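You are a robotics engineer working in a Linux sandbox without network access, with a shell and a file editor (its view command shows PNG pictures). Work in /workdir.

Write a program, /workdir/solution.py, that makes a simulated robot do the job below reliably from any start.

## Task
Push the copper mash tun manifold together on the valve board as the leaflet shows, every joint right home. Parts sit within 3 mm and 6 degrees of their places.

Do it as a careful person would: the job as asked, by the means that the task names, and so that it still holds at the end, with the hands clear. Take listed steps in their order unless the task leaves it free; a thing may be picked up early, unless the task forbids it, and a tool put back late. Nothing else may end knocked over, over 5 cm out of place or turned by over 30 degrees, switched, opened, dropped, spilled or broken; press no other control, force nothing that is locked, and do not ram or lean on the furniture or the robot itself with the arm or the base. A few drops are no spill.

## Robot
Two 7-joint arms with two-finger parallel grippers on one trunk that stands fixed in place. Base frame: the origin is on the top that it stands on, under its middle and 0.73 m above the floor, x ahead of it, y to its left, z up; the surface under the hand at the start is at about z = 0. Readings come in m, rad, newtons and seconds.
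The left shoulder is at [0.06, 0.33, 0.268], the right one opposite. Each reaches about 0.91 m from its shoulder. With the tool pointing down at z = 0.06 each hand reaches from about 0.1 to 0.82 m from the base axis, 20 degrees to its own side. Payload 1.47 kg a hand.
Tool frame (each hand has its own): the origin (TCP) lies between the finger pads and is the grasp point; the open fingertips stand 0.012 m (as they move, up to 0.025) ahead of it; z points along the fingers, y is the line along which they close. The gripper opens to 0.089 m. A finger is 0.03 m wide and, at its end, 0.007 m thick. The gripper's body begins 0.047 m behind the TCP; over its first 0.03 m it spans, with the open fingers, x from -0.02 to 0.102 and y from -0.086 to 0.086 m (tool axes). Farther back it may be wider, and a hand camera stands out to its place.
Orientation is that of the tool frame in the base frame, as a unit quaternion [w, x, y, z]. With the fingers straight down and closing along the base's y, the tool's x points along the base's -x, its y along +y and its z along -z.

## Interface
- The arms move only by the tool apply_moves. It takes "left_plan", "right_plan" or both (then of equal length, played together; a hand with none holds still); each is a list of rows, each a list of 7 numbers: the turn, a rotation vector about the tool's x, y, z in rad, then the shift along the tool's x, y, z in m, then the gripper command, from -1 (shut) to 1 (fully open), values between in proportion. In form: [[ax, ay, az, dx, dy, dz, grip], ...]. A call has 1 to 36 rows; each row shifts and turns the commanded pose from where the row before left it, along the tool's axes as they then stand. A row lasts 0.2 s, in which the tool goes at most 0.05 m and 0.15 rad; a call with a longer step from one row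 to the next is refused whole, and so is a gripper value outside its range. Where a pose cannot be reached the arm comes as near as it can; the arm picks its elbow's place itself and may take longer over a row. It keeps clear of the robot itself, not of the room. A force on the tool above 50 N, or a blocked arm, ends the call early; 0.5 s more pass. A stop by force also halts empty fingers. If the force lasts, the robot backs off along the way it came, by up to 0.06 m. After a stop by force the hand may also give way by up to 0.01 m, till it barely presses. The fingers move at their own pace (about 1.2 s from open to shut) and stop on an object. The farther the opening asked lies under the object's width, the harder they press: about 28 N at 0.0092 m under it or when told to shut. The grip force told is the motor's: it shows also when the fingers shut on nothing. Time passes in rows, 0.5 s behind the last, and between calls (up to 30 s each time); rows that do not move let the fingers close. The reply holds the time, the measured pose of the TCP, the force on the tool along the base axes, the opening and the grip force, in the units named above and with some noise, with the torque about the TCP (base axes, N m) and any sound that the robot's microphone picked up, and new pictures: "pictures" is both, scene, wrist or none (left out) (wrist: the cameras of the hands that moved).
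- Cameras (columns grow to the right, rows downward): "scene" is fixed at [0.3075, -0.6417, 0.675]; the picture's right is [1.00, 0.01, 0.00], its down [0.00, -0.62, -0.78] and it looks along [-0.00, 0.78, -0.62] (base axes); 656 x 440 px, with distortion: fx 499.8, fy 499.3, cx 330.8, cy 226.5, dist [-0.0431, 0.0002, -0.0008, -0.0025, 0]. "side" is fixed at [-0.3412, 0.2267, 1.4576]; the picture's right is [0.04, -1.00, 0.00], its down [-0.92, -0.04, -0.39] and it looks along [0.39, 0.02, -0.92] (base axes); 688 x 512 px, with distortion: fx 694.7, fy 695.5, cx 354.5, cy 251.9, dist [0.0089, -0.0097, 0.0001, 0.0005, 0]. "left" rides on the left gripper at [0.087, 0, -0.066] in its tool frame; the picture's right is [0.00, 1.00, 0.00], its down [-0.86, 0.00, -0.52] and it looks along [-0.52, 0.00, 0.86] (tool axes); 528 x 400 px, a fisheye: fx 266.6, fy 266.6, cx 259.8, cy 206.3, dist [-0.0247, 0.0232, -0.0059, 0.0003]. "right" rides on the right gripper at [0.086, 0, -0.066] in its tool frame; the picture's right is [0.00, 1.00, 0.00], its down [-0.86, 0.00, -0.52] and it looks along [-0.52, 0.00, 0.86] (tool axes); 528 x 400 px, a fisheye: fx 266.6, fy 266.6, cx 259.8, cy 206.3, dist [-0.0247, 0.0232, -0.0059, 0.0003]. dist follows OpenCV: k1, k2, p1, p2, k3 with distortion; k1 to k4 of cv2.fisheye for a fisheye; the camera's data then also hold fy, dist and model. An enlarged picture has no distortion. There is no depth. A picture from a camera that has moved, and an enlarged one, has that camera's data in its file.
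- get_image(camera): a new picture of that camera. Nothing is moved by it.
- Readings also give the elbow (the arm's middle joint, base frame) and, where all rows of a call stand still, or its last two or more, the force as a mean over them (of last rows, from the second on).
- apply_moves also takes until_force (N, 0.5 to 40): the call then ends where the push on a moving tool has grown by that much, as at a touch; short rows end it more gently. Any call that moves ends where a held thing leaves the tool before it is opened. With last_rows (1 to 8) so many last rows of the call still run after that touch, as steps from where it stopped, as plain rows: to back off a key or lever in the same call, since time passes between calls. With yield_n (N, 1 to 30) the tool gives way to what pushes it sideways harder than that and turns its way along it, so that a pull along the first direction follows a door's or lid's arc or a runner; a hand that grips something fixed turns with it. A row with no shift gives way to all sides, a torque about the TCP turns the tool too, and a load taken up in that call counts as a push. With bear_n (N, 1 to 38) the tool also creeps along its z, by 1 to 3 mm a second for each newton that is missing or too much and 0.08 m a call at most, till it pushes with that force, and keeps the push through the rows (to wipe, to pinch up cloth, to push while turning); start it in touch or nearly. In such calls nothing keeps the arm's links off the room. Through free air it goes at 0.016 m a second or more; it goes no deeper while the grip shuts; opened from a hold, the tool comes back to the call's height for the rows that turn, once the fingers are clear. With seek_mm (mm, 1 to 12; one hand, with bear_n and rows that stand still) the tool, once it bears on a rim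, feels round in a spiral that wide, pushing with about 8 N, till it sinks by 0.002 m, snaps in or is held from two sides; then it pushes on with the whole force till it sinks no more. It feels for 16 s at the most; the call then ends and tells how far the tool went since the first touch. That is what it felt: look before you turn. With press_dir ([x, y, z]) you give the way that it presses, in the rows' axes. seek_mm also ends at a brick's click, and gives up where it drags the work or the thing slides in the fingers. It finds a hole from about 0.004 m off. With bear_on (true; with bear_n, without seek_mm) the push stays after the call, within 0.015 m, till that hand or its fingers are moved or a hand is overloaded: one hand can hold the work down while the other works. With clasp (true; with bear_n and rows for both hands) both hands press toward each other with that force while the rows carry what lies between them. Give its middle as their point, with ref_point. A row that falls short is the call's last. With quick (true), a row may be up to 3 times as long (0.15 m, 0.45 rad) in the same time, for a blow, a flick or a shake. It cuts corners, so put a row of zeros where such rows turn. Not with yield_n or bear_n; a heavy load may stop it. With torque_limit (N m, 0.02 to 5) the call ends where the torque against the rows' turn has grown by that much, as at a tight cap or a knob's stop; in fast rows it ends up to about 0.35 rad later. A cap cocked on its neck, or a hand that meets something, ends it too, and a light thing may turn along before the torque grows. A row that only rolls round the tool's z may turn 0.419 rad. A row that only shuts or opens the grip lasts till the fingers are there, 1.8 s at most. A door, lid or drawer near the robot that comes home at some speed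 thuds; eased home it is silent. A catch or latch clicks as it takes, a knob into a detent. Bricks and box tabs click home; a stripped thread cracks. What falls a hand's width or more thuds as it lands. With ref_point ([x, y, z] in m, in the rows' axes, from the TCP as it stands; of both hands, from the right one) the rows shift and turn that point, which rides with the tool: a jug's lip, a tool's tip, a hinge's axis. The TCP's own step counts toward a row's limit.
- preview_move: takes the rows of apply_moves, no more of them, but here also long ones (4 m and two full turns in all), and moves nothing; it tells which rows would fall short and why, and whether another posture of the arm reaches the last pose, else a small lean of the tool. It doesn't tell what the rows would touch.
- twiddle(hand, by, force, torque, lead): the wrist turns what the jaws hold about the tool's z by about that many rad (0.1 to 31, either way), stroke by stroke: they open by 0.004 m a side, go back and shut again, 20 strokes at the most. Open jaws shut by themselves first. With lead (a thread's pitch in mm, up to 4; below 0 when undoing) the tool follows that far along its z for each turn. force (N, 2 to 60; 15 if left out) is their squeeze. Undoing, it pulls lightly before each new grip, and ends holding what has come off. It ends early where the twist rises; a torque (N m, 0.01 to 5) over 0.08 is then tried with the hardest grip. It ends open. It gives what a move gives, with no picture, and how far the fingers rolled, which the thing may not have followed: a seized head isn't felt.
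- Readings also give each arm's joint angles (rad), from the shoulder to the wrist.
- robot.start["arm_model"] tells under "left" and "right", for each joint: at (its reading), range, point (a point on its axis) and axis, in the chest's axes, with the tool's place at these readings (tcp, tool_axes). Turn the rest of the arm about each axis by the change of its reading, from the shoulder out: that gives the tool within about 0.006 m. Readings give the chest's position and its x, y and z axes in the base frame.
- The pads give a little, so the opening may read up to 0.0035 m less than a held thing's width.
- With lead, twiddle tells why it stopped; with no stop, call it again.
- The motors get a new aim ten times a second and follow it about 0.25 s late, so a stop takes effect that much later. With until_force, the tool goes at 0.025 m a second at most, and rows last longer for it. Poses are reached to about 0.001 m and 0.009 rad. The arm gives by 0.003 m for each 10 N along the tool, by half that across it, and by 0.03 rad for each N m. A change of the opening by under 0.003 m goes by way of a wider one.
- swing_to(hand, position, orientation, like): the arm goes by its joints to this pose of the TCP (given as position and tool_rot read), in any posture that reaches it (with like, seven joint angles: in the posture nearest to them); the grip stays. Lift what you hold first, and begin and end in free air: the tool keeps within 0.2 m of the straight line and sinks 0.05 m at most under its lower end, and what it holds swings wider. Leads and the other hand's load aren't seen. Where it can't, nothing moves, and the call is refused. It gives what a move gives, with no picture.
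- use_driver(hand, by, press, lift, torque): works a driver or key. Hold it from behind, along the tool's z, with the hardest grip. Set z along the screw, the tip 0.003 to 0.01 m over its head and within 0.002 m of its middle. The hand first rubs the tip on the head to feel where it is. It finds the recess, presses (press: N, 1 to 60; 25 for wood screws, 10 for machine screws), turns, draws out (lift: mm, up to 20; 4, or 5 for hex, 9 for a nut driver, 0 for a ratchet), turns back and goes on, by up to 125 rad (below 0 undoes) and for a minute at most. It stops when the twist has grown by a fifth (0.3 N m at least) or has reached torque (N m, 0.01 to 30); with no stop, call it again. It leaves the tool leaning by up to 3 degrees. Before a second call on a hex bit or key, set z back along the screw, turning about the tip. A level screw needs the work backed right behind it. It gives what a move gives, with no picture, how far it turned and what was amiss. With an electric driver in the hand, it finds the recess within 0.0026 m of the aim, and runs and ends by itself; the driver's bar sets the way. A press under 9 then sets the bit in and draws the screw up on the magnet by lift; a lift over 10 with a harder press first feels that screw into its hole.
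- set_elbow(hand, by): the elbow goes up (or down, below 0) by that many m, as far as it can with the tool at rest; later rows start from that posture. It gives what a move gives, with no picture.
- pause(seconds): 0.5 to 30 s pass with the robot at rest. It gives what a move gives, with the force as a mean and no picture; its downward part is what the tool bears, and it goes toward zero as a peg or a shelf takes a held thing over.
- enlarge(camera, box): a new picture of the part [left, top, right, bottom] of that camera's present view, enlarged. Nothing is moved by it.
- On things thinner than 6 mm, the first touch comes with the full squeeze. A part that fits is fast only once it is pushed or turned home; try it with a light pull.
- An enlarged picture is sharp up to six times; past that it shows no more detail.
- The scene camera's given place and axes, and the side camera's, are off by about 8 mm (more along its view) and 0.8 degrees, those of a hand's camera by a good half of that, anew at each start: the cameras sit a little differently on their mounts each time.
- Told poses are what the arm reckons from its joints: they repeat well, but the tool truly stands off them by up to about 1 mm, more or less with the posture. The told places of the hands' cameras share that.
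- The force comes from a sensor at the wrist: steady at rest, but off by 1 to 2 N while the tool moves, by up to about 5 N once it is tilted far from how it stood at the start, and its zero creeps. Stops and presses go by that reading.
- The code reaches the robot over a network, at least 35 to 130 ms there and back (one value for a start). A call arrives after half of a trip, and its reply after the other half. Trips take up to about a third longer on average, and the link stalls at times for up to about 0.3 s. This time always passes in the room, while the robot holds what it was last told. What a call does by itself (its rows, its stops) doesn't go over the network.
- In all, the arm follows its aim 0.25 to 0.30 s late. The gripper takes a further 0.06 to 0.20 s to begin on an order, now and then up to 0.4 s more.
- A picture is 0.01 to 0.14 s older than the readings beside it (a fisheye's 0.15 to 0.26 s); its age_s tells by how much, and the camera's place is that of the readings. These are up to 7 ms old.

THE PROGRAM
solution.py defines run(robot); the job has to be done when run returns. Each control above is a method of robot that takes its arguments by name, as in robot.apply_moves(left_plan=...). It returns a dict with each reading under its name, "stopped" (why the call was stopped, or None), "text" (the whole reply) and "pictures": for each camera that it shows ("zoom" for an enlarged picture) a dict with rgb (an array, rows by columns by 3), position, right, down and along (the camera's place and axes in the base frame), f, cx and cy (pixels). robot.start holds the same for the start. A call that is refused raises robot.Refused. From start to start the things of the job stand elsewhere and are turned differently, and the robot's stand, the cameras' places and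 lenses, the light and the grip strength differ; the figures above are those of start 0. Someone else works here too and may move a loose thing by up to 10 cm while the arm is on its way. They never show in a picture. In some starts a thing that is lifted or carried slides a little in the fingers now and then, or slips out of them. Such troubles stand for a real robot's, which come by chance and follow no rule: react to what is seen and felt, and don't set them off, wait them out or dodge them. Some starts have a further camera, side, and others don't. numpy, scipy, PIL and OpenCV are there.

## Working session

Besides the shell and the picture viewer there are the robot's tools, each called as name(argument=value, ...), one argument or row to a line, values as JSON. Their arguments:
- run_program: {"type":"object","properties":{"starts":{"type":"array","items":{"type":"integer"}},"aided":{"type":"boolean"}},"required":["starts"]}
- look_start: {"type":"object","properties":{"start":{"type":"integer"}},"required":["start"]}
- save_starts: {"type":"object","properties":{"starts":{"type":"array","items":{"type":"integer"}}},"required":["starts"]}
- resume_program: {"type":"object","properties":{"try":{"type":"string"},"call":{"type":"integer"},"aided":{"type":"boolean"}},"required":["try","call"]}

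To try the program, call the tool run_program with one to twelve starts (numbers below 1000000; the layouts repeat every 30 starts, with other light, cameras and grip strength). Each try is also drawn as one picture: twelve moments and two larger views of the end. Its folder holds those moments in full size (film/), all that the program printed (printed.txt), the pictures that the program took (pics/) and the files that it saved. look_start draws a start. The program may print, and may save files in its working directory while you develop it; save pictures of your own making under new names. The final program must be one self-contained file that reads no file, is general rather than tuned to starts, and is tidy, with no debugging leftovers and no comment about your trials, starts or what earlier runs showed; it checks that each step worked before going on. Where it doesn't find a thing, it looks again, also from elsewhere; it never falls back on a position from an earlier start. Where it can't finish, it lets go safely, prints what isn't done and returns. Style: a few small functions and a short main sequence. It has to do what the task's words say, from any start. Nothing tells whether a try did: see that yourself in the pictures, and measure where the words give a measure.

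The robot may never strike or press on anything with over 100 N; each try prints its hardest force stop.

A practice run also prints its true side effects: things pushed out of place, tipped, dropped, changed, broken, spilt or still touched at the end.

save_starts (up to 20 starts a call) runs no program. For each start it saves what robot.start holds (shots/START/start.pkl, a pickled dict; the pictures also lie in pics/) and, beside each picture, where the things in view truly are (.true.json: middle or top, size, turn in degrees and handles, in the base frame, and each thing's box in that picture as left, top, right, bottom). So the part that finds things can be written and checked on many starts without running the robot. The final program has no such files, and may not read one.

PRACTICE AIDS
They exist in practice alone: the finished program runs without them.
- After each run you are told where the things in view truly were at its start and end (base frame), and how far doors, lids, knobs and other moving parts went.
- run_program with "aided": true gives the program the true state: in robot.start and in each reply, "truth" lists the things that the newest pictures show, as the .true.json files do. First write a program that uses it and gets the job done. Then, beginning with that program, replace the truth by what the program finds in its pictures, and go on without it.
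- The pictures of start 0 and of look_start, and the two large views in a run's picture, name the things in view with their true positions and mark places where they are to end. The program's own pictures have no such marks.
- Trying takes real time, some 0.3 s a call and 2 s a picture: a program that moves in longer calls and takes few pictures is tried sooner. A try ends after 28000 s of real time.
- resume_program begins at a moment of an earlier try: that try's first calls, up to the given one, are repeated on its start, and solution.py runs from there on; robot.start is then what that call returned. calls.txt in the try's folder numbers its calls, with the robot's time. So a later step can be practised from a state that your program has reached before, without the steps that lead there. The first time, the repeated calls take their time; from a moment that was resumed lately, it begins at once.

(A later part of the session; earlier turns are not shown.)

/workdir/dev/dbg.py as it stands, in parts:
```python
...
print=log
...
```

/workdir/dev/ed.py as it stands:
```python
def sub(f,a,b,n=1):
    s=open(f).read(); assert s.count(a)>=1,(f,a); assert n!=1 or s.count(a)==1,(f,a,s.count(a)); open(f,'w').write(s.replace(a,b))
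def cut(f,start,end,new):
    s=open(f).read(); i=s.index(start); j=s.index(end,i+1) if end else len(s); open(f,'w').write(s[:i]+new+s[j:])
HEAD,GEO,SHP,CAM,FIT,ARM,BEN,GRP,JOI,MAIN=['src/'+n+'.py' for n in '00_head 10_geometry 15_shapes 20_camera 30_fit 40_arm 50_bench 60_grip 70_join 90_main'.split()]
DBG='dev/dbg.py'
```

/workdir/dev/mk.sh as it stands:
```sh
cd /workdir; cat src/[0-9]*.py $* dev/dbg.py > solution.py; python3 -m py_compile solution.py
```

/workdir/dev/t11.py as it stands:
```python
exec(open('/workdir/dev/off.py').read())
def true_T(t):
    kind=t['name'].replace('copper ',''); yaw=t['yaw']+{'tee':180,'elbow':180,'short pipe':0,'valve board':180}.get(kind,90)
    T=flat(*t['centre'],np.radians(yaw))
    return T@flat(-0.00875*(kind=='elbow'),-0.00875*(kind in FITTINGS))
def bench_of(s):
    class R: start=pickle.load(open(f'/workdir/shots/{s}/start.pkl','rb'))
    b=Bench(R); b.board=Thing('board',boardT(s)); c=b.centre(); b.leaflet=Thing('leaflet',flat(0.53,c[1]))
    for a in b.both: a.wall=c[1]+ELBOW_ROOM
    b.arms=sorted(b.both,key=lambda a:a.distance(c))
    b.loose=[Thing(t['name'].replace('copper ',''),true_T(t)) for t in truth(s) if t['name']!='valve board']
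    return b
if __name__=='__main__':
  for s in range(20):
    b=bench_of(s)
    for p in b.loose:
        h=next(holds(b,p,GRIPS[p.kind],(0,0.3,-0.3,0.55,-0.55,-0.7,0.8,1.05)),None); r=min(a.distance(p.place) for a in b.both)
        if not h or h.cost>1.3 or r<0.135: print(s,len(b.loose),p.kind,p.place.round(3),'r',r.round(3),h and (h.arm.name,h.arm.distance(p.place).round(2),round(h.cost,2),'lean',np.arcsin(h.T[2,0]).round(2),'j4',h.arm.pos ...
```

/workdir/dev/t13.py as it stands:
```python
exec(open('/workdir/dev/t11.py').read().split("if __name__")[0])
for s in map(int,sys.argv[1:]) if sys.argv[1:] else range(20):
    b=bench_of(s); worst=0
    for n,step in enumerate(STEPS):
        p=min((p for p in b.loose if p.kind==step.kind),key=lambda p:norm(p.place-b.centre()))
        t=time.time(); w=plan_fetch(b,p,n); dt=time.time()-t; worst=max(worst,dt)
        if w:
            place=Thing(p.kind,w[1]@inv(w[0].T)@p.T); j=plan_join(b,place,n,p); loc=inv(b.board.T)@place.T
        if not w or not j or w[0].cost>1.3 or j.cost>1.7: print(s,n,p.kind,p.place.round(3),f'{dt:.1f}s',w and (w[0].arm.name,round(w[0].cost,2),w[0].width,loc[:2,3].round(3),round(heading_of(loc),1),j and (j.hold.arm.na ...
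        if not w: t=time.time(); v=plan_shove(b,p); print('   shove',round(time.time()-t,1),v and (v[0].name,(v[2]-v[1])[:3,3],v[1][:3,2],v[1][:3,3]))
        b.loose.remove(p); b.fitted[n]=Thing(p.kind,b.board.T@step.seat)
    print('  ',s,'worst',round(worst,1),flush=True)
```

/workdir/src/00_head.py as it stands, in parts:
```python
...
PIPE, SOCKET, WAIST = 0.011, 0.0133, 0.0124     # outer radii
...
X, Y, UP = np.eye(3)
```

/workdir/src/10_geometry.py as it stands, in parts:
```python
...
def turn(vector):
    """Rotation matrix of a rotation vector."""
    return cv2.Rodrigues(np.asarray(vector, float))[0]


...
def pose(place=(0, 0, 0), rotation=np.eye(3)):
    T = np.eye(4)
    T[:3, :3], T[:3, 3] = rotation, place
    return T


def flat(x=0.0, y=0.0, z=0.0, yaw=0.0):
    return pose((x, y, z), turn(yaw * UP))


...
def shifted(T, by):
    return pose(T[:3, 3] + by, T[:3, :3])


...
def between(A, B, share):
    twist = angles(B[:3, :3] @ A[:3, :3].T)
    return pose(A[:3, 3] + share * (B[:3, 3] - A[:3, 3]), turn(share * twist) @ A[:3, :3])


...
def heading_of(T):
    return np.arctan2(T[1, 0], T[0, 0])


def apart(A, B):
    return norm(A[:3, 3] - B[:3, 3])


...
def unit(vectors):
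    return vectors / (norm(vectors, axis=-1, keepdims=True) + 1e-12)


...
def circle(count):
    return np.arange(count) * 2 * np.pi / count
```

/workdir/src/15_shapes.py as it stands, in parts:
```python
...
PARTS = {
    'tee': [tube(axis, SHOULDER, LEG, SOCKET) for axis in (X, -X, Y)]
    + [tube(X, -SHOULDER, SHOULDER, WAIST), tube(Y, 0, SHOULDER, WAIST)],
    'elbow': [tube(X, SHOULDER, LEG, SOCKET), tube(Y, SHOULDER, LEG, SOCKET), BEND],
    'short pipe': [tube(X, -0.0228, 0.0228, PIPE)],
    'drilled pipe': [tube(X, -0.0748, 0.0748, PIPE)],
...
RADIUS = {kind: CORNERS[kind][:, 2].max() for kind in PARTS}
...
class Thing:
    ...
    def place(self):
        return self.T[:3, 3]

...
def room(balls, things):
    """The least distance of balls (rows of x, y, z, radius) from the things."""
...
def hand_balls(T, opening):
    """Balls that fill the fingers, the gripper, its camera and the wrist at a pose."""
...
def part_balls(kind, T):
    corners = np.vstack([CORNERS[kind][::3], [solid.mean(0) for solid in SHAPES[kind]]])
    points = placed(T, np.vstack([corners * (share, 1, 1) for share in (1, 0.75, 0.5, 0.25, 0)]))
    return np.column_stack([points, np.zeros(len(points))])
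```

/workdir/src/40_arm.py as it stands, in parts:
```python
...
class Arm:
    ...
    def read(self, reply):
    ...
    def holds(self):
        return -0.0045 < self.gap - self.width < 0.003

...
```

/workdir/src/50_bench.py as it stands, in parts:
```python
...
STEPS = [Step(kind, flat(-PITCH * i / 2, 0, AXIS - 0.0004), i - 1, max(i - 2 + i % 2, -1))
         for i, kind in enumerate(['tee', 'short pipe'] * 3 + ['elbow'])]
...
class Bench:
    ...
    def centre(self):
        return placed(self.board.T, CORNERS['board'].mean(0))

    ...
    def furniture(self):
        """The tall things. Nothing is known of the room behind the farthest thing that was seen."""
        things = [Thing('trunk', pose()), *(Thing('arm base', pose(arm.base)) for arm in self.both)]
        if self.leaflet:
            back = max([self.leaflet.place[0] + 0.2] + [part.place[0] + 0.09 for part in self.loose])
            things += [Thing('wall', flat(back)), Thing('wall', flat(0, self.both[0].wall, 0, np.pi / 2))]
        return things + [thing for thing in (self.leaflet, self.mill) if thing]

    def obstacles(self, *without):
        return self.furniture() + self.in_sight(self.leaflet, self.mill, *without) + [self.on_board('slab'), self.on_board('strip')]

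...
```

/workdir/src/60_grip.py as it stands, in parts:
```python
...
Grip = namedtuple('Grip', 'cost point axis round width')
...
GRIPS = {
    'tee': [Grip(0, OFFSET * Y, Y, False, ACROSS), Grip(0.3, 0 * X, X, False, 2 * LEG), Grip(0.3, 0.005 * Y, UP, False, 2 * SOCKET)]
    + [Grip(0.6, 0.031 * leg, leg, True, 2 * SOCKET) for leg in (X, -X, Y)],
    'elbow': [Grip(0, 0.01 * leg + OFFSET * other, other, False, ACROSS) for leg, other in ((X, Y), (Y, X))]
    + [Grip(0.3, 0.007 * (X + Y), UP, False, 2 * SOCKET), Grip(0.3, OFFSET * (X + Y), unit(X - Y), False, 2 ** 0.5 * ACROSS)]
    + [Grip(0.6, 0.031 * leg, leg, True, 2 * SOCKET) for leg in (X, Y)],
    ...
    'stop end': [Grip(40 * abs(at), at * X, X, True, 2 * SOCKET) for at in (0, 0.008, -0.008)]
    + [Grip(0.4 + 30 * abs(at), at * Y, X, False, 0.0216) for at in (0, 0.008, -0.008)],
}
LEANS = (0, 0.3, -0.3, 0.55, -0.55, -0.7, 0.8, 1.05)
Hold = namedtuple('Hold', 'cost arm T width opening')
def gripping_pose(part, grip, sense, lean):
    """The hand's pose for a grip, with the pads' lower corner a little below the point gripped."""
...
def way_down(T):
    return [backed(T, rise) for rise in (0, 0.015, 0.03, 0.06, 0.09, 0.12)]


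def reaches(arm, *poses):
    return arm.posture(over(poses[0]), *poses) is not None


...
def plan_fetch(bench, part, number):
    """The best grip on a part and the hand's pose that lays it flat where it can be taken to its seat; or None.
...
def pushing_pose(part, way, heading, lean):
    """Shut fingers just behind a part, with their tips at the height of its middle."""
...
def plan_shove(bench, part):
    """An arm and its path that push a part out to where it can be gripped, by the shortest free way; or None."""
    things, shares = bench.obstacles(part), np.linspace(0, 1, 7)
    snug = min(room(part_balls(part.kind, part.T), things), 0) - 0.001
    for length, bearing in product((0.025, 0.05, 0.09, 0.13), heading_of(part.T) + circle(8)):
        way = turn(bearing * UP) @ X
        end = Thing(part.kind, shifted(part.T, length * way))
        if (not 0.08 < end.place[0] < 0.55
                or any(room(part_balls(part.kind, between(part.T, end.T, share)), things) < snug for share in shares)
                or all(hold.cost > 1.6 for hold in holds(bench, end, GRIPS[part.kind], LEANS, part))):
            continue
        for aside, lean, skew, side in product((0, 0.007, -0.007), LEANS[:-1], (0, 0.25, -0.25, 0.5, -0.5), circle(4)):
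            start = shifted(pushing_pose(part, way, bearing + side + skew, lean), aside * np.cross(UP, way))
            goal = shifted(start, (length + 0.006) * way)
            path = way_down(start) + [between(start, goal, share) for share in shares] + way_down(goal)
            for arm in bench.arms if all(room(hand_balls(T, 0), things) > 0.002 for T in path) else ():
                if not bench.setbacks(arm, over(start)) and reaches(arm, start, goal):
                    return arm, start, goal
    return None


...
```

```bash
cd /workdir && cat > dev/t21.py <<'E'
exec(open('/workdir/dev/t11.py').read().split("if __name__")[0])
b=bench_of(9)
p=min(b.loose,key=lambda p:norm(p.place[:2]-(0.059,0.254)))
print(p.kind,p.place,np.degrees(heading_of(p.T)),b.centre(),[a.name for a in b.arms],[a.base for a in b.both])
base=Thing('arm base',pose(b.both[0].base))
for grip,sense,lean in product(GRIPS[p.kind][:3],(1,-1),LEANS):
    T=gripping_pose(p,grip,sense,lean)
    if T[1,2]<0.1: continue
    out=[]
    for k,S in enumerate(way_down(T)):
        B=hand_balls(S,grip.width+0.006); r=[room(x[None],[base]) for x in B]; i=int(np.argmin(r))
        out.append((round(r[i]*1e3,1),k,B[i].round(3)))
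    print(grip.point,sense,lean,T[:3,3].round(3),out[0],min(out,key=lambda o:o[0]),[reaches(a,T) for a in b.both])
E
python3 dev/t21.py
```

```text
stop end [0.059 0.254 0.014] -104.0 [0.337  0.054  0.0165] ['left', 'right'] [array([0.06  , 0.3302, 0.    ]), array([ 0.06  , -0.3298,  0.    ])]
[0. 0. 0.] 1 0.3 [0.058 0.249 0.034] (np.float64(-60.3), 0, array([0.073, 0.31 , 0.122, 0.02 ])) (np.float64(-60.3), 0, array([0.073, 0.31 , 0.122, 0.02 ])) [False, True]
[0. 0. 0.] 1 0.55 [0.058 0.25  0.034] (np.float64(-37.9), 0, array([0.068, 0.288, 0.136, 0.02 ])) (np.float64(-37.9), 0, array([0.068, 0.288, 0.136, 0.02 ])) [False, True]
[0. 0. 0.] 1 0.8 [0.057 0.247 0.034] (np.float64(-9.8), 0, array([0.06 , 0.26 , 0.142, 0.02 ])) (np.float64(-9.8), 0, array([0.06 , 0.26 , 0.142, 0.02 ])) [False, True]
[0. 0. 0.] 1 1.05 [0.057 0.245 0.031] (np.float64(-5.1), 0, array([0.048, 0.277, 0.032, 0.   ])) (np.float64(-5.1), 0, array([0.048, 0.277, 0.032, 0.   ])) [False, False]
[0. 0. 0.] -1 -0.3 [0.058 0.249 0.034] (np.float64(-10.1), 0, array([0.047, 0.206, 0.177, 0.046])) (np.float64(-14.4), 3, array([0.053, 0.228, 0.203, 0.027])) [False, True]
[0. 0. 0.] -1 -0.55 [0.058 0.25  0.034] (np.float64(-6.6), 0, array([0.048, 0.278, 0.021, 0.   ])) (np.float64(-6.6), 0, array([0.048, 0.278, 0.021, 0.   ])) [False, True]
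[0. 0. 0.] -1 -0.7 [0.058 0.248 0.034] (np.float64(-6.8), 0, array([0.048, 0.279, 0.025, 0.   ])) (np.float64(-6.8), 0, array([0.048, 0.279, 0.025, 0.   ])) [True, True]
[0.008 0.    0.   ] 1 0.3 [0.056 0.241 0.034] (np.float64(-52.5), 0, array([0.071, 0.303, 0.122, 0.02 ])) (np.float64(-52.5), 0, array([0.071, 0.303, 0.122, 0.02 ])) [False, True]
[0.008 0.    0.   ] 1 0.55 [0.056 0.242 0.034] (np.float64(-30.2), 0, array([0.066, 0.28 , 0.136, 0.02 ])) (np.float64(-30.2), 0, array([0.066, 0.28 , 0.136, 0.02 ])) [False, True]
[0.008 0.    0.   ] 1 0.8 [0.055 0.239 0.034] (np.float64(-2.0), 0, array([0.059, 0.252, 0.142, 0.02 ])) (np.float64(-2.0), 0, array([0.059, 0.252, 0.142, 0.02 ])) [False, True]
[0.008 0.    0.   ] 1 1.05 [0.055 0.237 0.031] (np.float64(2.8), 0, array([0.046, 0.269, 0.032, 0.   ])) (np.float64(2.8), 0, array([0.046, 0.269, 0.032, 0.   ])) [False, False]
[0.008 0.    0.   ] -1 -0.3 [0.056 0.241 0.034] (np.float64(-2.2), 0, array([0.045, 0.198, 0.177, 0.046])) (np.float64(-9.8), 2, array([0.053, 0.23 , 0.173, 0.027])) [False, True]
[0.008 0.    0.   ] -1 -0.55 [0.056 0.242 0.034] (np.float64(1.4), 0, array([0.046, 0.271, 0.021, 0.   ])) (np.float64(1.4), 0, array([0.046, 0.271, 0.021, 0.   ])) [False, True]
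[0.008 0.    0.   ] -1 -0.7 [0.056 0.24  0.034] (np.float64(1.2), 0, array([0.046, 0.271, 0.025, 0.   ])) (np.float64(1.2), 0, array([0.046, 0.271, 0.025, 0.   ])) [True, True]
[-0.008 -0.    -0.   ] 1 0.3 [0.06  0.256 0.034] (np.float64(-67.9), 0, array([0.075, 0.318, 0.122, 0.02 ])) (np.float64(-67.9), 0, array([0.075, 0.318, 0.122, 0.02 ])) [False, True]
[-0.008 -0.    -0.   ] 1 0.55 [0.06  0.257 0.034] (np.float64(-45.7), 0, array([0.069, 0.296, 0.136, 0.02 ])) (np.float64(-45.7), 0, array([0.069, 0.296, 0.136, 0.02 ])) [False, True]
[-0.008 -0.    -0.   ] 1 0.8 [0.059 0.255 0.034] (np.float64(-17.5), 0, array([0.062, 0.268, 0.142, 0.02 ])) (np.float64(-17.5), 0, array([0.062, 0.268, 0.142, 0.02 ])) [False, True]
[-0.008 -0.    -0.   ] 1 1.05 [0.059 0.253 0.031] (np.float64(-13.1), 0, array([0.05 , 0.285, 0.032, 0.   ])) (np.float64(-13.1), 0, array([0.05 , 0.285, 0.032, 0.   ])) [False, False]
[-0.008 -0.    -0.   ] -1 -0.3 [0.06  0.256 0.034] (np.float64(-18.1), 0, array([0.049, 0.213, 0.177, 0.046])) (np.float64(-22.3), 3, array([0.055, 0.236, 0.203, 0.027])) [False, True]
[-0.008 -0.    -0.   ] -1 -0.55 [0.06  0.257 0.034] (np.float64(-14.5), 0, array([0.05 , 0.286, 0.021, 0.   ])) (np.float64(-14.5), 0, array([0.05 , 0.286, 0.021, 0.   ])) [False, True]
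[-0.008 -0.    -0.   ] -1 -0.7 [0.059 0.256 0.034] (np.float64(-14.7), 0, array([0.05 , 0.286, 0.025, 0.   ])) (np.float64(-14.7), 0, array([0.05 , 0.286, 0.025, 0.   ])) [True, True]
```

```bash
cd /workdir && cat > dev/t21.py <<'E'
exec(open('/workdir/dev/t11.py').read().split("if __name__")[0])
b=bench=bench_of(9)
part=p=min(b.loose,key=lambda p:norm(p.place[:2]-(0.059,0.254)))
things, shares = bench.obstacles(part), np.linspace(0, 1, 7)
snug = min(room(part_balls(part.kind, part.T), things), 0) - 0.001
print([(t.kind,t.place.round(3)) for t in b.loose if apart(t.T,p.T)<0.2])
for length, bearing in product((0.025, 0.05, 0.09, 0.13), heading_of(part.T) + circle(8)):
    way = turn(bearing * UP) @ X
    end = Thing(part.kind, shifted(part.T, length * way))
    if not 0.08 < end.place[0] < 0.55: continue
    if any(room(part_balls(part.kind, between(part.T, end.T, share)), things) < snug for share in shares): print(length,round(np.degrees(bearing)),'blocked'); continue
    h=next(holds(bench, end, GRIPS[part.kind], LEANS, part),None)
    print(length,round(np.degrees(bearing)),h and round(h.cost,2))
    res=[]
    for aside, lean, skew, side in product((0, 0.007, -0.007), LEANS[:-1], (0, 0.25, -0.25, 0.5, -0.5), circle(4)):
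        start = shifted(pushing_pose(part, way, bearing + side + skew, lean), aside * np.cross(UP, way))
        goal = shifted(start, (length + 0.006) * way)
        path = way_down(start) + [between(start, goal, share) for share in shares] + way_down(goal)
        f=min((room(hand_balls(T, 0), [t]),i,t.kind) for i,T in enumerate(path) for t in things if t.kind in ('arm base','trunk'))
        res.append((f,aside,lean,skew,round(side,1),start,goal))
    for r in sorted(res,key=lambda r:-r[0][0])[:3]: print('    ',r[:5],[reaches(a,*r[5:]) for a in b.both])
E
python3 dev/t21.py
```

```text
[('stop end', array([0.059, 0.254, 0.014])), ('stop end', array([0.067, 0.086, 0.014]))]
0.025 -14 None
     ((np.float64(0.0030830394080287177), 14, 'arm base'), -0.007, -0.7, 0.5, np.float64(3.1)) [False, True]
     ((np.float64(0.00308303940802869), 1, 'arm base'), -0.007, -0.7, -0.5, np.float64(0.0)) [False, True]
     ((np.float64(-0.0008231901158002389), 8, 'arm base'), -0.007, -0.55, -0.5, np.float64(4.7)) [False, True]
0.025 31 blocked
0.05 -59 1.45
     ((np.float64(-0.018483241353879687), 0, 'arm base'), -0.007, -0.7, 0.25, np.float64(0.0)) [False, True]
     ((np.float64(-0.018587149252344885), 0, 'arm base'), -0.007, -0.7, 0, np.float64(0.0)) [False, True]
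     ((np.float64(-0.01892939436209814), 0, 'arm base'), -0.007, -0.7, -0.5, np.float64(4.7)) [False, True]
0.05 -14 2.25
     ((np.float64(0.00308303940802869), 1, 'arm base'), -0.007, -0.7, -0.5, np.float64(0.0)) [False, True]
     ((np.float64(-0.0006234186564814531), 8, 'arm base'), -0.007, -0.55, 0.5, np.float64(4.7)) [False, True]
     ((np.float64(-0.000936393549615111), 7, 'arm base'), -0.007, -0.55, -0.5, np.float64(4.7)) [False, True]
0.05 31 blocked
0.09 -59 0.98
     ((np.float64(-0.018483241353879687), 0, 'arm base'), -0.007, -0.7, 0.25, np.float64(0.0)) [False, True]
     ((np.float64(-0.018587149252344885), 0, 'arm base'), -0.007, -0.7, 0, np.float64(0.0)) [False, True]
     ((np.float64(-0.01892939436209814), 0, 'arm base'), -0.007, -0.7, -0.5, np.float64(4.7)) [False, True]
0.09 -14 0.91
     ((np.float64(0.00308303940802869), 1, 'arm base'), -0.007, -0.7, -0.5, np.float64(0.0)) [False, True]
     ((np.float64(-0.0009252944799879106), 7, 'arm base'), -0.007, -0.55, 0.5, np.float64(4.7)) [False, True]
     ((np.float64(-0.0016938610933526013), 7, 'arm base'), -0.007, -0.7, 0.5, np.float64(4.7)) [True, True]
0.09 31 blocked
0.09 76 blocked
0.13 -59 0.47
     ((np.float64(-0.018483241353879687), 0, 'arm base'), -0.007, -0.7, 0.25, np.float64(0.0)) [False, True]
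     ((np.float64(-0.018587149252344885), 0, 'arm base'), -0.007, -0.7, 0, np.float64(0.0)) [False, True]
     ((np.float64(-0.01892939436209814), 0, 'arm base'), -0.007, -0.7, -0.5, np.float64(4.7)) [False, True]
0.13 -14 0.9
     ((np.float64(0.00308303940802869), 1, 'arm base'), -0.007, -0.7, -0.5, np.float64(0.0)) [False, True]
     ((np.float64(-0.00017060492122179804), 7, 'arm base'), -0.007, -0.55, 0.5, np.float64(4.7)) [False, True]
     ((np.float64(-0.0010574396464325606), 7, 'arm base'), -0.007, -0.7, 0.5, np.float64(4.7)) [True, True]
0.13 31 blocked
0.13 76 blocked
```

```bash
cd /workdir && cat > dev/t22.py <<'E'
exec(open('/workdir/dev/t11.py').read().split("if __name__")[0])
P=[]
for s in range(20):
    b=bench_of(s)
    for p in b.loose:
        B=part_balls(p.kind,p.T); r=min(norm(B[:,:2]-a.base[:2],axis=1).min() for a in b.both); rt=norm(B[:,:2],axis=1).min()
        P.append((p.place[0],p.place[1],r,rt,s,p.kind,B[:,0].min()))
print('x min',sorted((round(p[0],3),round(p[1],3),p[4],p[5]) for p in P)[:14])
print('x max',sorted((round(p[0],3),round(p[1],3),p[4],p[5]) for p in P)[-5:])
print('y',sorted((round(abs(p[1]),3),round(p[0],3),p[4],p[5]) for p in P)[-8:])
print('r',sorted((round(p[2],3),round(p[0],3),round(p[1],3),p[4],p[5]) for p in P)[:25])
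print('rt',sorted((round(p[3],3),round(p[0],3),round(p[1],3),p[4],p[5]) for p in P)[:10])
E
python3 dev/t22.py | sed 's/np.float64//g'
```

```text
x min [((0.059), (0.254), 9, 'stop end'), ((0.06), (-0.428), 8, 'tee'), ((0.061), (0.673), 1, 'drilled pipe'), ((0.065), (0.133), 15, 'stop end'), ((0.067), (0.086), 9, 'stop end'), ((0.071), (-0.081), 10, 'short pipe'), ((0.076), (-0.174), 10, 'tee'), ((0.077), (-0.086), 18, 'tee'), ((0.079), (-0.121), 9, 'short pipe'), ((0.094), (-0.589), 6, 'short pipe'), ((0.094), (0.112), 2, 'tee'), ((0.097), (0.442), 12, 'stop end'), ((0.098), (-0.07), 5, 'short pipe'), ((0.099), (0.561), 12, 'stop end')]
x max [((0.593), (-0.396), 15, 'short pipe'), ((0.601), (-0.224), 3, 'tee'), ((0.602), (0.057), 14, 'tee'), ((0.614), (-0.155), 11, 'tee'), ((0.66), (-0.018), 19, 'tee')]
y [((0.771), (0.306), 19, 'drilled pipe'), ((0.778), (0.274), 5, 'stop end'), ((0.8), (0.111), 2, 'drilled pipe'), ((0.811), (0.499), 2, 'drilled pipe'), ((0.837), (0.439), 14, 'drilled pipe'), ((0.842), (0.194), 14, 'drilled pipe'), ((0.853), (0.461), 1, 'stop end'), ((0.875), (0.242), 1, 'drilled pipe')]
r [((0.064), (0.059), (0.254), 9, 'stop end'), ((0.078), (0.06), (-0.428), 8, 'tee'), ((0.08), (0.147), (0.259), 1, 'tee'), ((0.088), (0.103), (-0.228), 16, 'tee'), ((0.089), (0.101), (0.422), 11, 'stop end'), ((0.09), (0.144), (-0.242), 8, 'tee'), ((0.094), (0.154), (-0.267), 13, 'short pipe'), ((0.095), (0.1), (-0.44), 6, 'short pipe'), ((0.096), (0.144), (-0.401), 17, 'tee'), ((0.101), (0.097), (0.442), 12, 'stop end'), ((0.102), (0.178), (0.345), 2, 'stop end'), ((0.107), (0.176), (0.288), 11, 'stop end'), ((0.109), (0.186), (-0.269), 17, 'elbow'), ((0.113), (0.131), (0.223), 10, 'stop end'), ((0.115), (0.201), (-0.291), 10, 'tee'), ((0.118), (0.112), (-0.207),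 18, 'short pipe'), ((0.12), (0.194), (0.299), 4, 'stop end'), ((0.124), (0.18), (-0.268), 7, 'short pipe'), ((0.125), (0.118), (-0.206), 3, 'short pipe'), ((0.125), (0.198), (0.438), 4, 'drilled pipe'), ((0.133), (0.173), (0.231), 8, 'stop end'), ((0.136), (0.114), (0.514), 9, 'drilled pipe'), ((0.136), (0.206), (0.371), 18, 'stop end'), ((0.137), (0.153), (0.197), 19, 'short pipe'), ((0.137), (0.193), (0.401), 7, 'stop end')]
rt [((0.084), (0.071), (-0.081), 10, 'short pipe'), ((0.084), (0.077), (-0.086), 18, 'tee'), ((0.096), (0.098), (-0.07), 5, 'short pipe'), ((0.097), (0.067), (0.086), 9, 'stop end'), ((0.104), (0.14), (-0.014), 8, 'drilled pipe'), ((0.107), (0.118), (-0.03), 6, 'stop end'), ((0.109), (0.12), (-0.002), 7, 'short pipe'), ((0.109), (0.127), (-0.057), 11, 'tee'), ((0.109), (0.129), (0.017), 9, 'short pipe'), ((0.114), (0.094), (0.112), 2, 'tee')]
```

```bash
cd /workdir && python3 - <<'E'
exec(open('dev/ed.py').read())
sub(GRP,"""    + [Grip(0.4 + 30 * abs(at), at * Y, X, False, 0.0216) for at in (0, 0.008, -0.008)],
""","""    + [Grip(0.4 + 30 * abs(at), at * Y, X, False, 0.0216) for at in (0, 0.008, -0.008)]
    + [Grip(1, at * X, unit(X + skew * Y), True, 2 * SOCKET) for at in (0.009, -0.009) for skew in (0.35, -0.35)],
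""")
sub(GRP,"""    for length, bearing in product((0.025, 0.05, 0.09, 0.13), heading_of(part.T) + circle(8)):""",
"""    for dearest, length, bearing in product((1.6, 3), (0.025, 0.05, 0.09, 0.13), heading_of(part.T) + circle(8)):""")
sub(GRP,"all(hold.cost > 1.6 for","all(hold.cost > dearest for")
E
cat > dev/t23.py <<'E'
exec(open('/workdir/dev/t11.py').read().split("if __name__")[0])
rng=np.random.default_rng(int(sys.argv[1])); n=0
while n<int(sys.argv[2]):
    b=bench_of(int(rng.integers(20))); kind=rng.choice(list(PARTS),p=np.array([3,1,3,4,4])/15)
    c=[b.both[0].base,b.both[1].base,np.zeros(3)][rng.integers(3)]; az=rng.uniform(-1.7,1.7); r=rng.uniform(0.07,0.17)
    p=Thing(str(kind),flat(*(c+r*turn(az*UP)@X)[:2],RADIUS[kind],rng.uniform(0,6.3)))
    B=part_balls(p.kind,p.T); e=norm(B[:,:2]-c[:2],axis=1).min()
    if p.place[0]<0.055 or e>0.095 or e<(0.08 if not c.any() else 0) or room(B,b.furniture())<0.001 or room(B,b.obstacles()[3:])<0.001: continue
    n+=1; b.loose.append(p); num=[i for i,s in enumerate(STEPS) if s.kind==p.kind][0]
    t=time.time(); w=plan_fetch(b,p,num); v=None if w else plan_shove(b,p)
    print(p.kind,p.place.round(3),'rel yaw',round(np.degrees(heading_of(p.T)-az)%360),'e',e.round(3),f'{time.time()-t:.0f}s',(w[0].arm.name,round(w[0].cost,1)) if w else ('shove',v[0].name) if v else 'NONE!!!!!',flush=True)
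E
python3 dev/t13.py 9; (python3 dev/t23.py 1 30 > /tmp/a.txt &  python3 dev/t23.py 2 30 > /tmp/b.txt; wait); cat /tmp/a.txt /tmp/b.txt | sed 's/np.float64//g'
```

```text
9 13 stop end [0.059 0.254 0.014] 1.5s ('left', np.float64(2.81), 0.0266, array([0.08 , 0.155]), np.float64(3.1), ('left', 1, np.float64(0.49), np.float64(0.64)))
   9 worst 1.5
drilled pipe [ 0.125 -0.081  0.011] rel yaw 143 e 0.09 1s ('left', (0.6))
tee [0.115 0.011 0.013] rel yaw 17 e 0.083 1s ('right', (0.3))
stop end [ 0.151 -0.3    0.013] rel yaw 285 e 0.081 2s ('left', (1.9))
drilled pipe [0.086 0.439 0.011] rel yaw 136 e 0.067 1s ('left', (1.0))
tee [ 0.157 -0.283  0.013] rel yaw 236 e 0.082 1s ('left', (1.4))
stop end [ 0.137 -0.256  0.013] rel yaw 118 e 0.09 2s ('left', (1.5))
drilled pipe [0.055 0.477 0.011] rel yaw 194 e 0.073 1s ('left', (0.7))
short pipe [0.066 0.42  0.011] rel yaw 271 e 0.079 1s ('left', (1.5))
short pipe [0.096 0.05  0.011] rel yaw 110 e 0.092 1s ('right', (0.5))
drilled pipe [ 0.13  -0.066  0.011] rel yaw 36 e 0.087 1s ('left', (0.2))
tee [ 0.074 -0.421  0.013] rel yaw 231 e 0.064 1s ('right', (1.8))
drilled pipe [ 0.147 -0.292  0.011] rel yaw 121 e 0.071 1s ('right', (1.8))
drilled pipe [0.109 0.249 0.011] rel yaw 237 e 0.069 1s ('left', (1.6))
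drilled pipe [ 0.151 -0.317  0.011] rel yaw 273 e 0.08 1s ('right', (2.1))
stop end [0.16  0.335 0.013] rel yaw 60 e 0.084 2s ('left', (2.4))
tee [ 0.172 -0.352  0.013] rel yaw 240 e 0.089 1s ('left', (1.5))
drilled pipe [ 0.116 -0.419  0.011] rel yaw 254 e 0.091 1s ('right', (1.7))
drilled pipe [ 0.216 -0.395  0.011] rel yaw 169 e 0.093 1s ('right', (1.0))
stop end [0.157 0.319 0.013] rel yaw 110 e 0.081 2s ('left', (2.2))
stop end [0.086 0.047 0.013] rel yaw 228 e 0.081 1s ('left', (0.9))
short pipe [0.169 0.345 0.011] rel yaw 119 e 0.091 1s ('right', (1.4))
elbow [ 0.175 -0.374  0.013] rel yaw 78 e 0.091 1s ('right', (1.6))
short pipe [ 0.136 -0.261  0.011] rel yaw 208 e 0.077 4s ('shove', 'left')
stop end [ 0.138 -0.251  0.013] rel yaw 130 e 0.094 2s ('right', (1.4))
drilled pipe [ 0.171 -0.33   0.011] rel yaw 248 e 0.092 1s ('left', (1.1))
short pipe [ 0.109 -0.402  0.011] rel yaw 81 e 0.076 1s ('right', (2.1))
drilled pipe [ 0.06  -0.411  0.011] rel yaw 279 e 0.068 1s ('right', (2.0))
stop end [ 0.099 -0.008  0.013] rel yaw 214 e 0.083 1s ('left', (0.5))
stop end [ 0.069 -0.244  0.013] rel yaw 212 e 0.07 1s NONE!!!!!
drilled pipe [ 0.161 -0.278  0.011] rel yaw 293 e 0.094 1s ('right', (1.8))
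stop end [ 0.149 -0.266  0.013] rel yaw 32 e 0.094 1s ('left', (1.1))
drilled pipe [ 0.095 -0.186  0.011] rel yaw 39 e 0.091 1s ('left', (1.5))
tee [ 0.117 -0.02   0.013] rel yaw 234 e 0.091 1s ('left', (0.3))
short pipe [ 0.151 -0.293  0.011] rel yaw 306 e 0.077 1s ('right', (1.7))
elbow [0.159 0.373 0.013] rel yaw 138 e 0.078 1s ('left', (1.9))
short pipe [0.098 0.402 0.011] rel yaw 287 e 0.067 26s NONE!!!!!
drilled pipe [0.187 0.37  0.011] rel yaw 233 e 0.095 1s ('left', (1.4))
stop end [0.062 0.417 0.013] rel yaw 327 e 0.071 2s ('left', (2.1))
short pipe [0.074 0.246 0.011] rel yaw 96 e 0.074 1s ('left', (1.8))
short pipe [ 0.139 -0.262  0.011] rel yaw 137 e 0.081 1s ('left', (1.7))
elbow [ 0.115 -0.238  0.013] rel yaw 262 e 0.092 1s ('left', (1.0))
stop end [0.109 0.252 0.013] rel yaw 348 e 0.08 1s ('left', (2.1))
stop end [ 0.091 -0.241  0.013] rel yaw 260 e 0.08 1s ('left', (1.6))
tee [0.107 0.426 0.013] rel yaw 30 e 0.074 1s ('left', (1.0))
tee [ 0.11  -0.241  0.013] rel yaw 43 e 0.071 1s ('left', (1.6))
drilled pipe [ 0.147 -0.468  0.011] rel yaw 349 e 0.088 1s ('right', (1.0))
elbow [ 0.088 -0.209  0.013] rel yaw 169 e 0.092 1s ('left', (0.9))
short pipe [ 0.08  -0.421  0.011] rel yaw 133 e 0.07 1s ('right', (1.4))
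tee [0.137 0.233 0.013] rel yaw 133 e 0.093 1s ('left', (1.0))
short pipe [0.09  0.24  0.011] rel yaw 249 e 0.079 1s ('left', (1.5))
stop end [ 0.153 -0.276  0.013] rel yaw 226 e 0.09 2s ('left', (1.4))
short pipe [ 0.115 -0.247  0.011] rel yaw 110 e 0.083 1s ('left', (1.4))
short pipe [ 0.148 -0.265  0.011] rel yaw 113 e 0.091 1s ('left', (1.5))
stop end [0.153 0.356 0.013] rel yaw 188 e 0.085 2s ('left', (1.4))
drilled pipe [ 0.083 -0.217  0.011] rel yaw 235 e 0.084 1s ('left', (1.2))
drilled pipe [ 0.162 -0.354  0.011] rel yaw 99 e 0.093 1s ('right', (1.6))
elbow [0.101 0.21  0.013] rel yaw 128 e 0.095 1s ('right', (0.9))
tee [ 0.141 -0.248  0.013] rel yaw 18 e 0.082 1s ('left', (1.1))
stop end [ 0.112 -0.424  0.013] rel yaw 301 e 0.091 2s ('right', (1.6))
tee [ 0.153 -0.406  0.013] rel yaw 313 e 0.09 1s ('right', (1.3))
```

```bash
cd /workdir && sh dev/mk.sh
```

```text
(no output)
```

run_program(
  starts=[0,9],
  aided=true,
)

```text
start 0: the program ran to its end; ended at 2994 s after 2644 calls; force stops 0; side effects: none; picture: runs/030_start0/film.png
truly, at the start (base frame, m): valve board middle [0.346, 0.245, 0.028], turned -90.0 degrees; drilled pipe middle [0.402, 0.748, 0.011], turned 76.0 degrees; stop end middle [0.515, 0.548, 0.014], turned -62.0 degrees; drilled pipe middle [0.388, 0.605, 0.02], turned -90.0 degrees; stop end middle [0.133, 0.502, 0.014], turned -32.0 degrees; drilled pipe middle [0.388, 0.553, 0.02], turned -90.0 degrees; stop end middle [0.25, 0.733, 0.014], turned 50.0 degrees; drilled pipe middle [0.173, 0.55, 0.011], turned 167.0 degrees; stop end middle [0.204, 0.661, 0.014], turned 33.0 degrees; copper tee middle [0.347, 0.012, 0.023], turned -173.0 degrees; short pipe middle [0.374, -0.128, 0.02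], turned 80.0 degrees; copper tee middle [0.144, -0.183, 0.014], turned 18.0 degrees; short pipe middle [0.124, 0.176, 0.011], turned 151.0 degrees; copper tee middle [0.143, 0.03, 0.014], turned -76.0 degrees; short pipe middle [0.51, -0.086, 0.011], turned -7.0 degrees; copper elbow middle [0.346, -0.208, 0.017], turned -125.0 degrees
truly, at the end (base frame, m): valve board middle [0.346, 0.245, 0.028], turned -90.0 degrees; drilled pipe middle [0.338, 0.075, 0.03], turned 90.0 degrees; stop end middle [0.265, 0.301, 0.031], turned -90.0 degrees; drilled pipe middle [0.337, 0.151, 0.03], turned 90.0 degrees; stop end middle [0.266, 0.226, 0.031], turned -90.0 degrees; drilled pipe middle [0.337, 0.3, 0.03], turned -90.0 degrees; stop end middle [0.267, 0.075, 0.031], turned -90.0 degrees; drilled pipe middle [0.336, 0.225, 0.03], turned 90.0 degrees; stop end middle [0.267, 0.151, 0.031], turned -90.0 degrees; copper tee middle [0.418, 0.3, 0.031], turned -90.0 degrees; short pipe middle [0.426, 0.188, 0.03], turned -89.0 degrees; copper tee middle [0.418, 0.15, 0.031], turned -90.0 degrees; short pipe middle [0.426, 0.262, 0.03], turned -91.0 degrees; copper tee middle [0.417, 0.225, 0.031], turned -90.0 degrees; short pipe middle [0.427, 0.112, 0.03], turned 90.0 degrees; copper elbow middle [0.418, 0.084, 0.031], turned 0.0 degrees

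start 9: the program ran to its end; ended at 2202 s after 1700 calls; force stops 0; side effects: none; picture: runs/030_start9/film.png
truly, at the start (base frame, m): valve board middle [0.337, 0.054, 0.028], turned -90.0 degrees; drilled pipe middle [0.425, 0.552, 0.011], turned 63.0 degrees; stop end middle [0.308, 0.337, 0.023], turned -94.0 degrees; drilled pipe middle [0.388, 0.405, 0.02], turned -90.0 degrees; stop end middle [0.059, 0.254, 0.014], turned 166.0 degrees; drilled pipe middle [0.114, 0.514, 0.011], turned 26.0 degrees; stop end middle [0.357, 0.461, 0.023], turned 70.0 degrees; drilled pipe middle [0.457, 0.355, 0.02], turned 97.0 degrees; stop end middle [0.067, 0.086, 0.014], turned -46.0 degrees; copper tee middle [0.351, -0.367, 0.023], turned -142.0 degrees; short pipe middle [0.129, 0.017, 0.011], turned 64.0 degrees; copper tee middle [0.241, -0.397, 0.014], turned 0.0 degrees; short pipe middle [0.453, -0.182, 0.02], turned 90.0 degrees; copper tee middle [0.514, -0.277, 0.014], turned 76.0 degrees; short pipe middle [0.079, -0.121, 0.011], turned 27.0 degrees; copper elbow middle [0.316, -0.193, 0.023], turned -41.0 degrees
truly, at the end (base frame, m): valve board middle [0.337, 0.054, 0.028], turned -90.0 degrees; drilled pipe middle [0.329, -0.116, 0.03], turned 90.0 degrees; stop end middle [0.259, 0.033, 0.031], turned -90.0 degrees; drilled pipe middle [0.329, 0.034, 0.03], turned 90.0 degrees; stop end middle [0.059, 0.254, 0.014], turned 166.0 degrees; drilled pipe middle [0.329, -0.041, 0.03], turned 90.0 degrees; stop end middle [0.358, 0.46, 0.023], turned 70.0 degrees; drilled pipe middle [0.329, 0.108, 0.03], turned -89.0 degrees; stop end middle [0.259, 0.107, 0.031], turned -91.0 degrees; copper tee middle [0.411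, 0.034, 0.031], turned -90.0 degrees; short pipe middle [0.419, -0.004, 0.03], turned -92.0 degrees; copper tee middle [0.41, -0.041, 0.031], turned -90.0 degrees; short pipe middle [0.419, 0.072, 0.03], turned 92.0 degrees; copper tee middle [0.409, 0.109, 0.031], turned -88.0 degrees; short pipe middle [0.418, -0.079, 0.03], turned -89.0 degrees; copper elbow middle [0.41, -0.108, 0.031], turned -90.0 degrees
```

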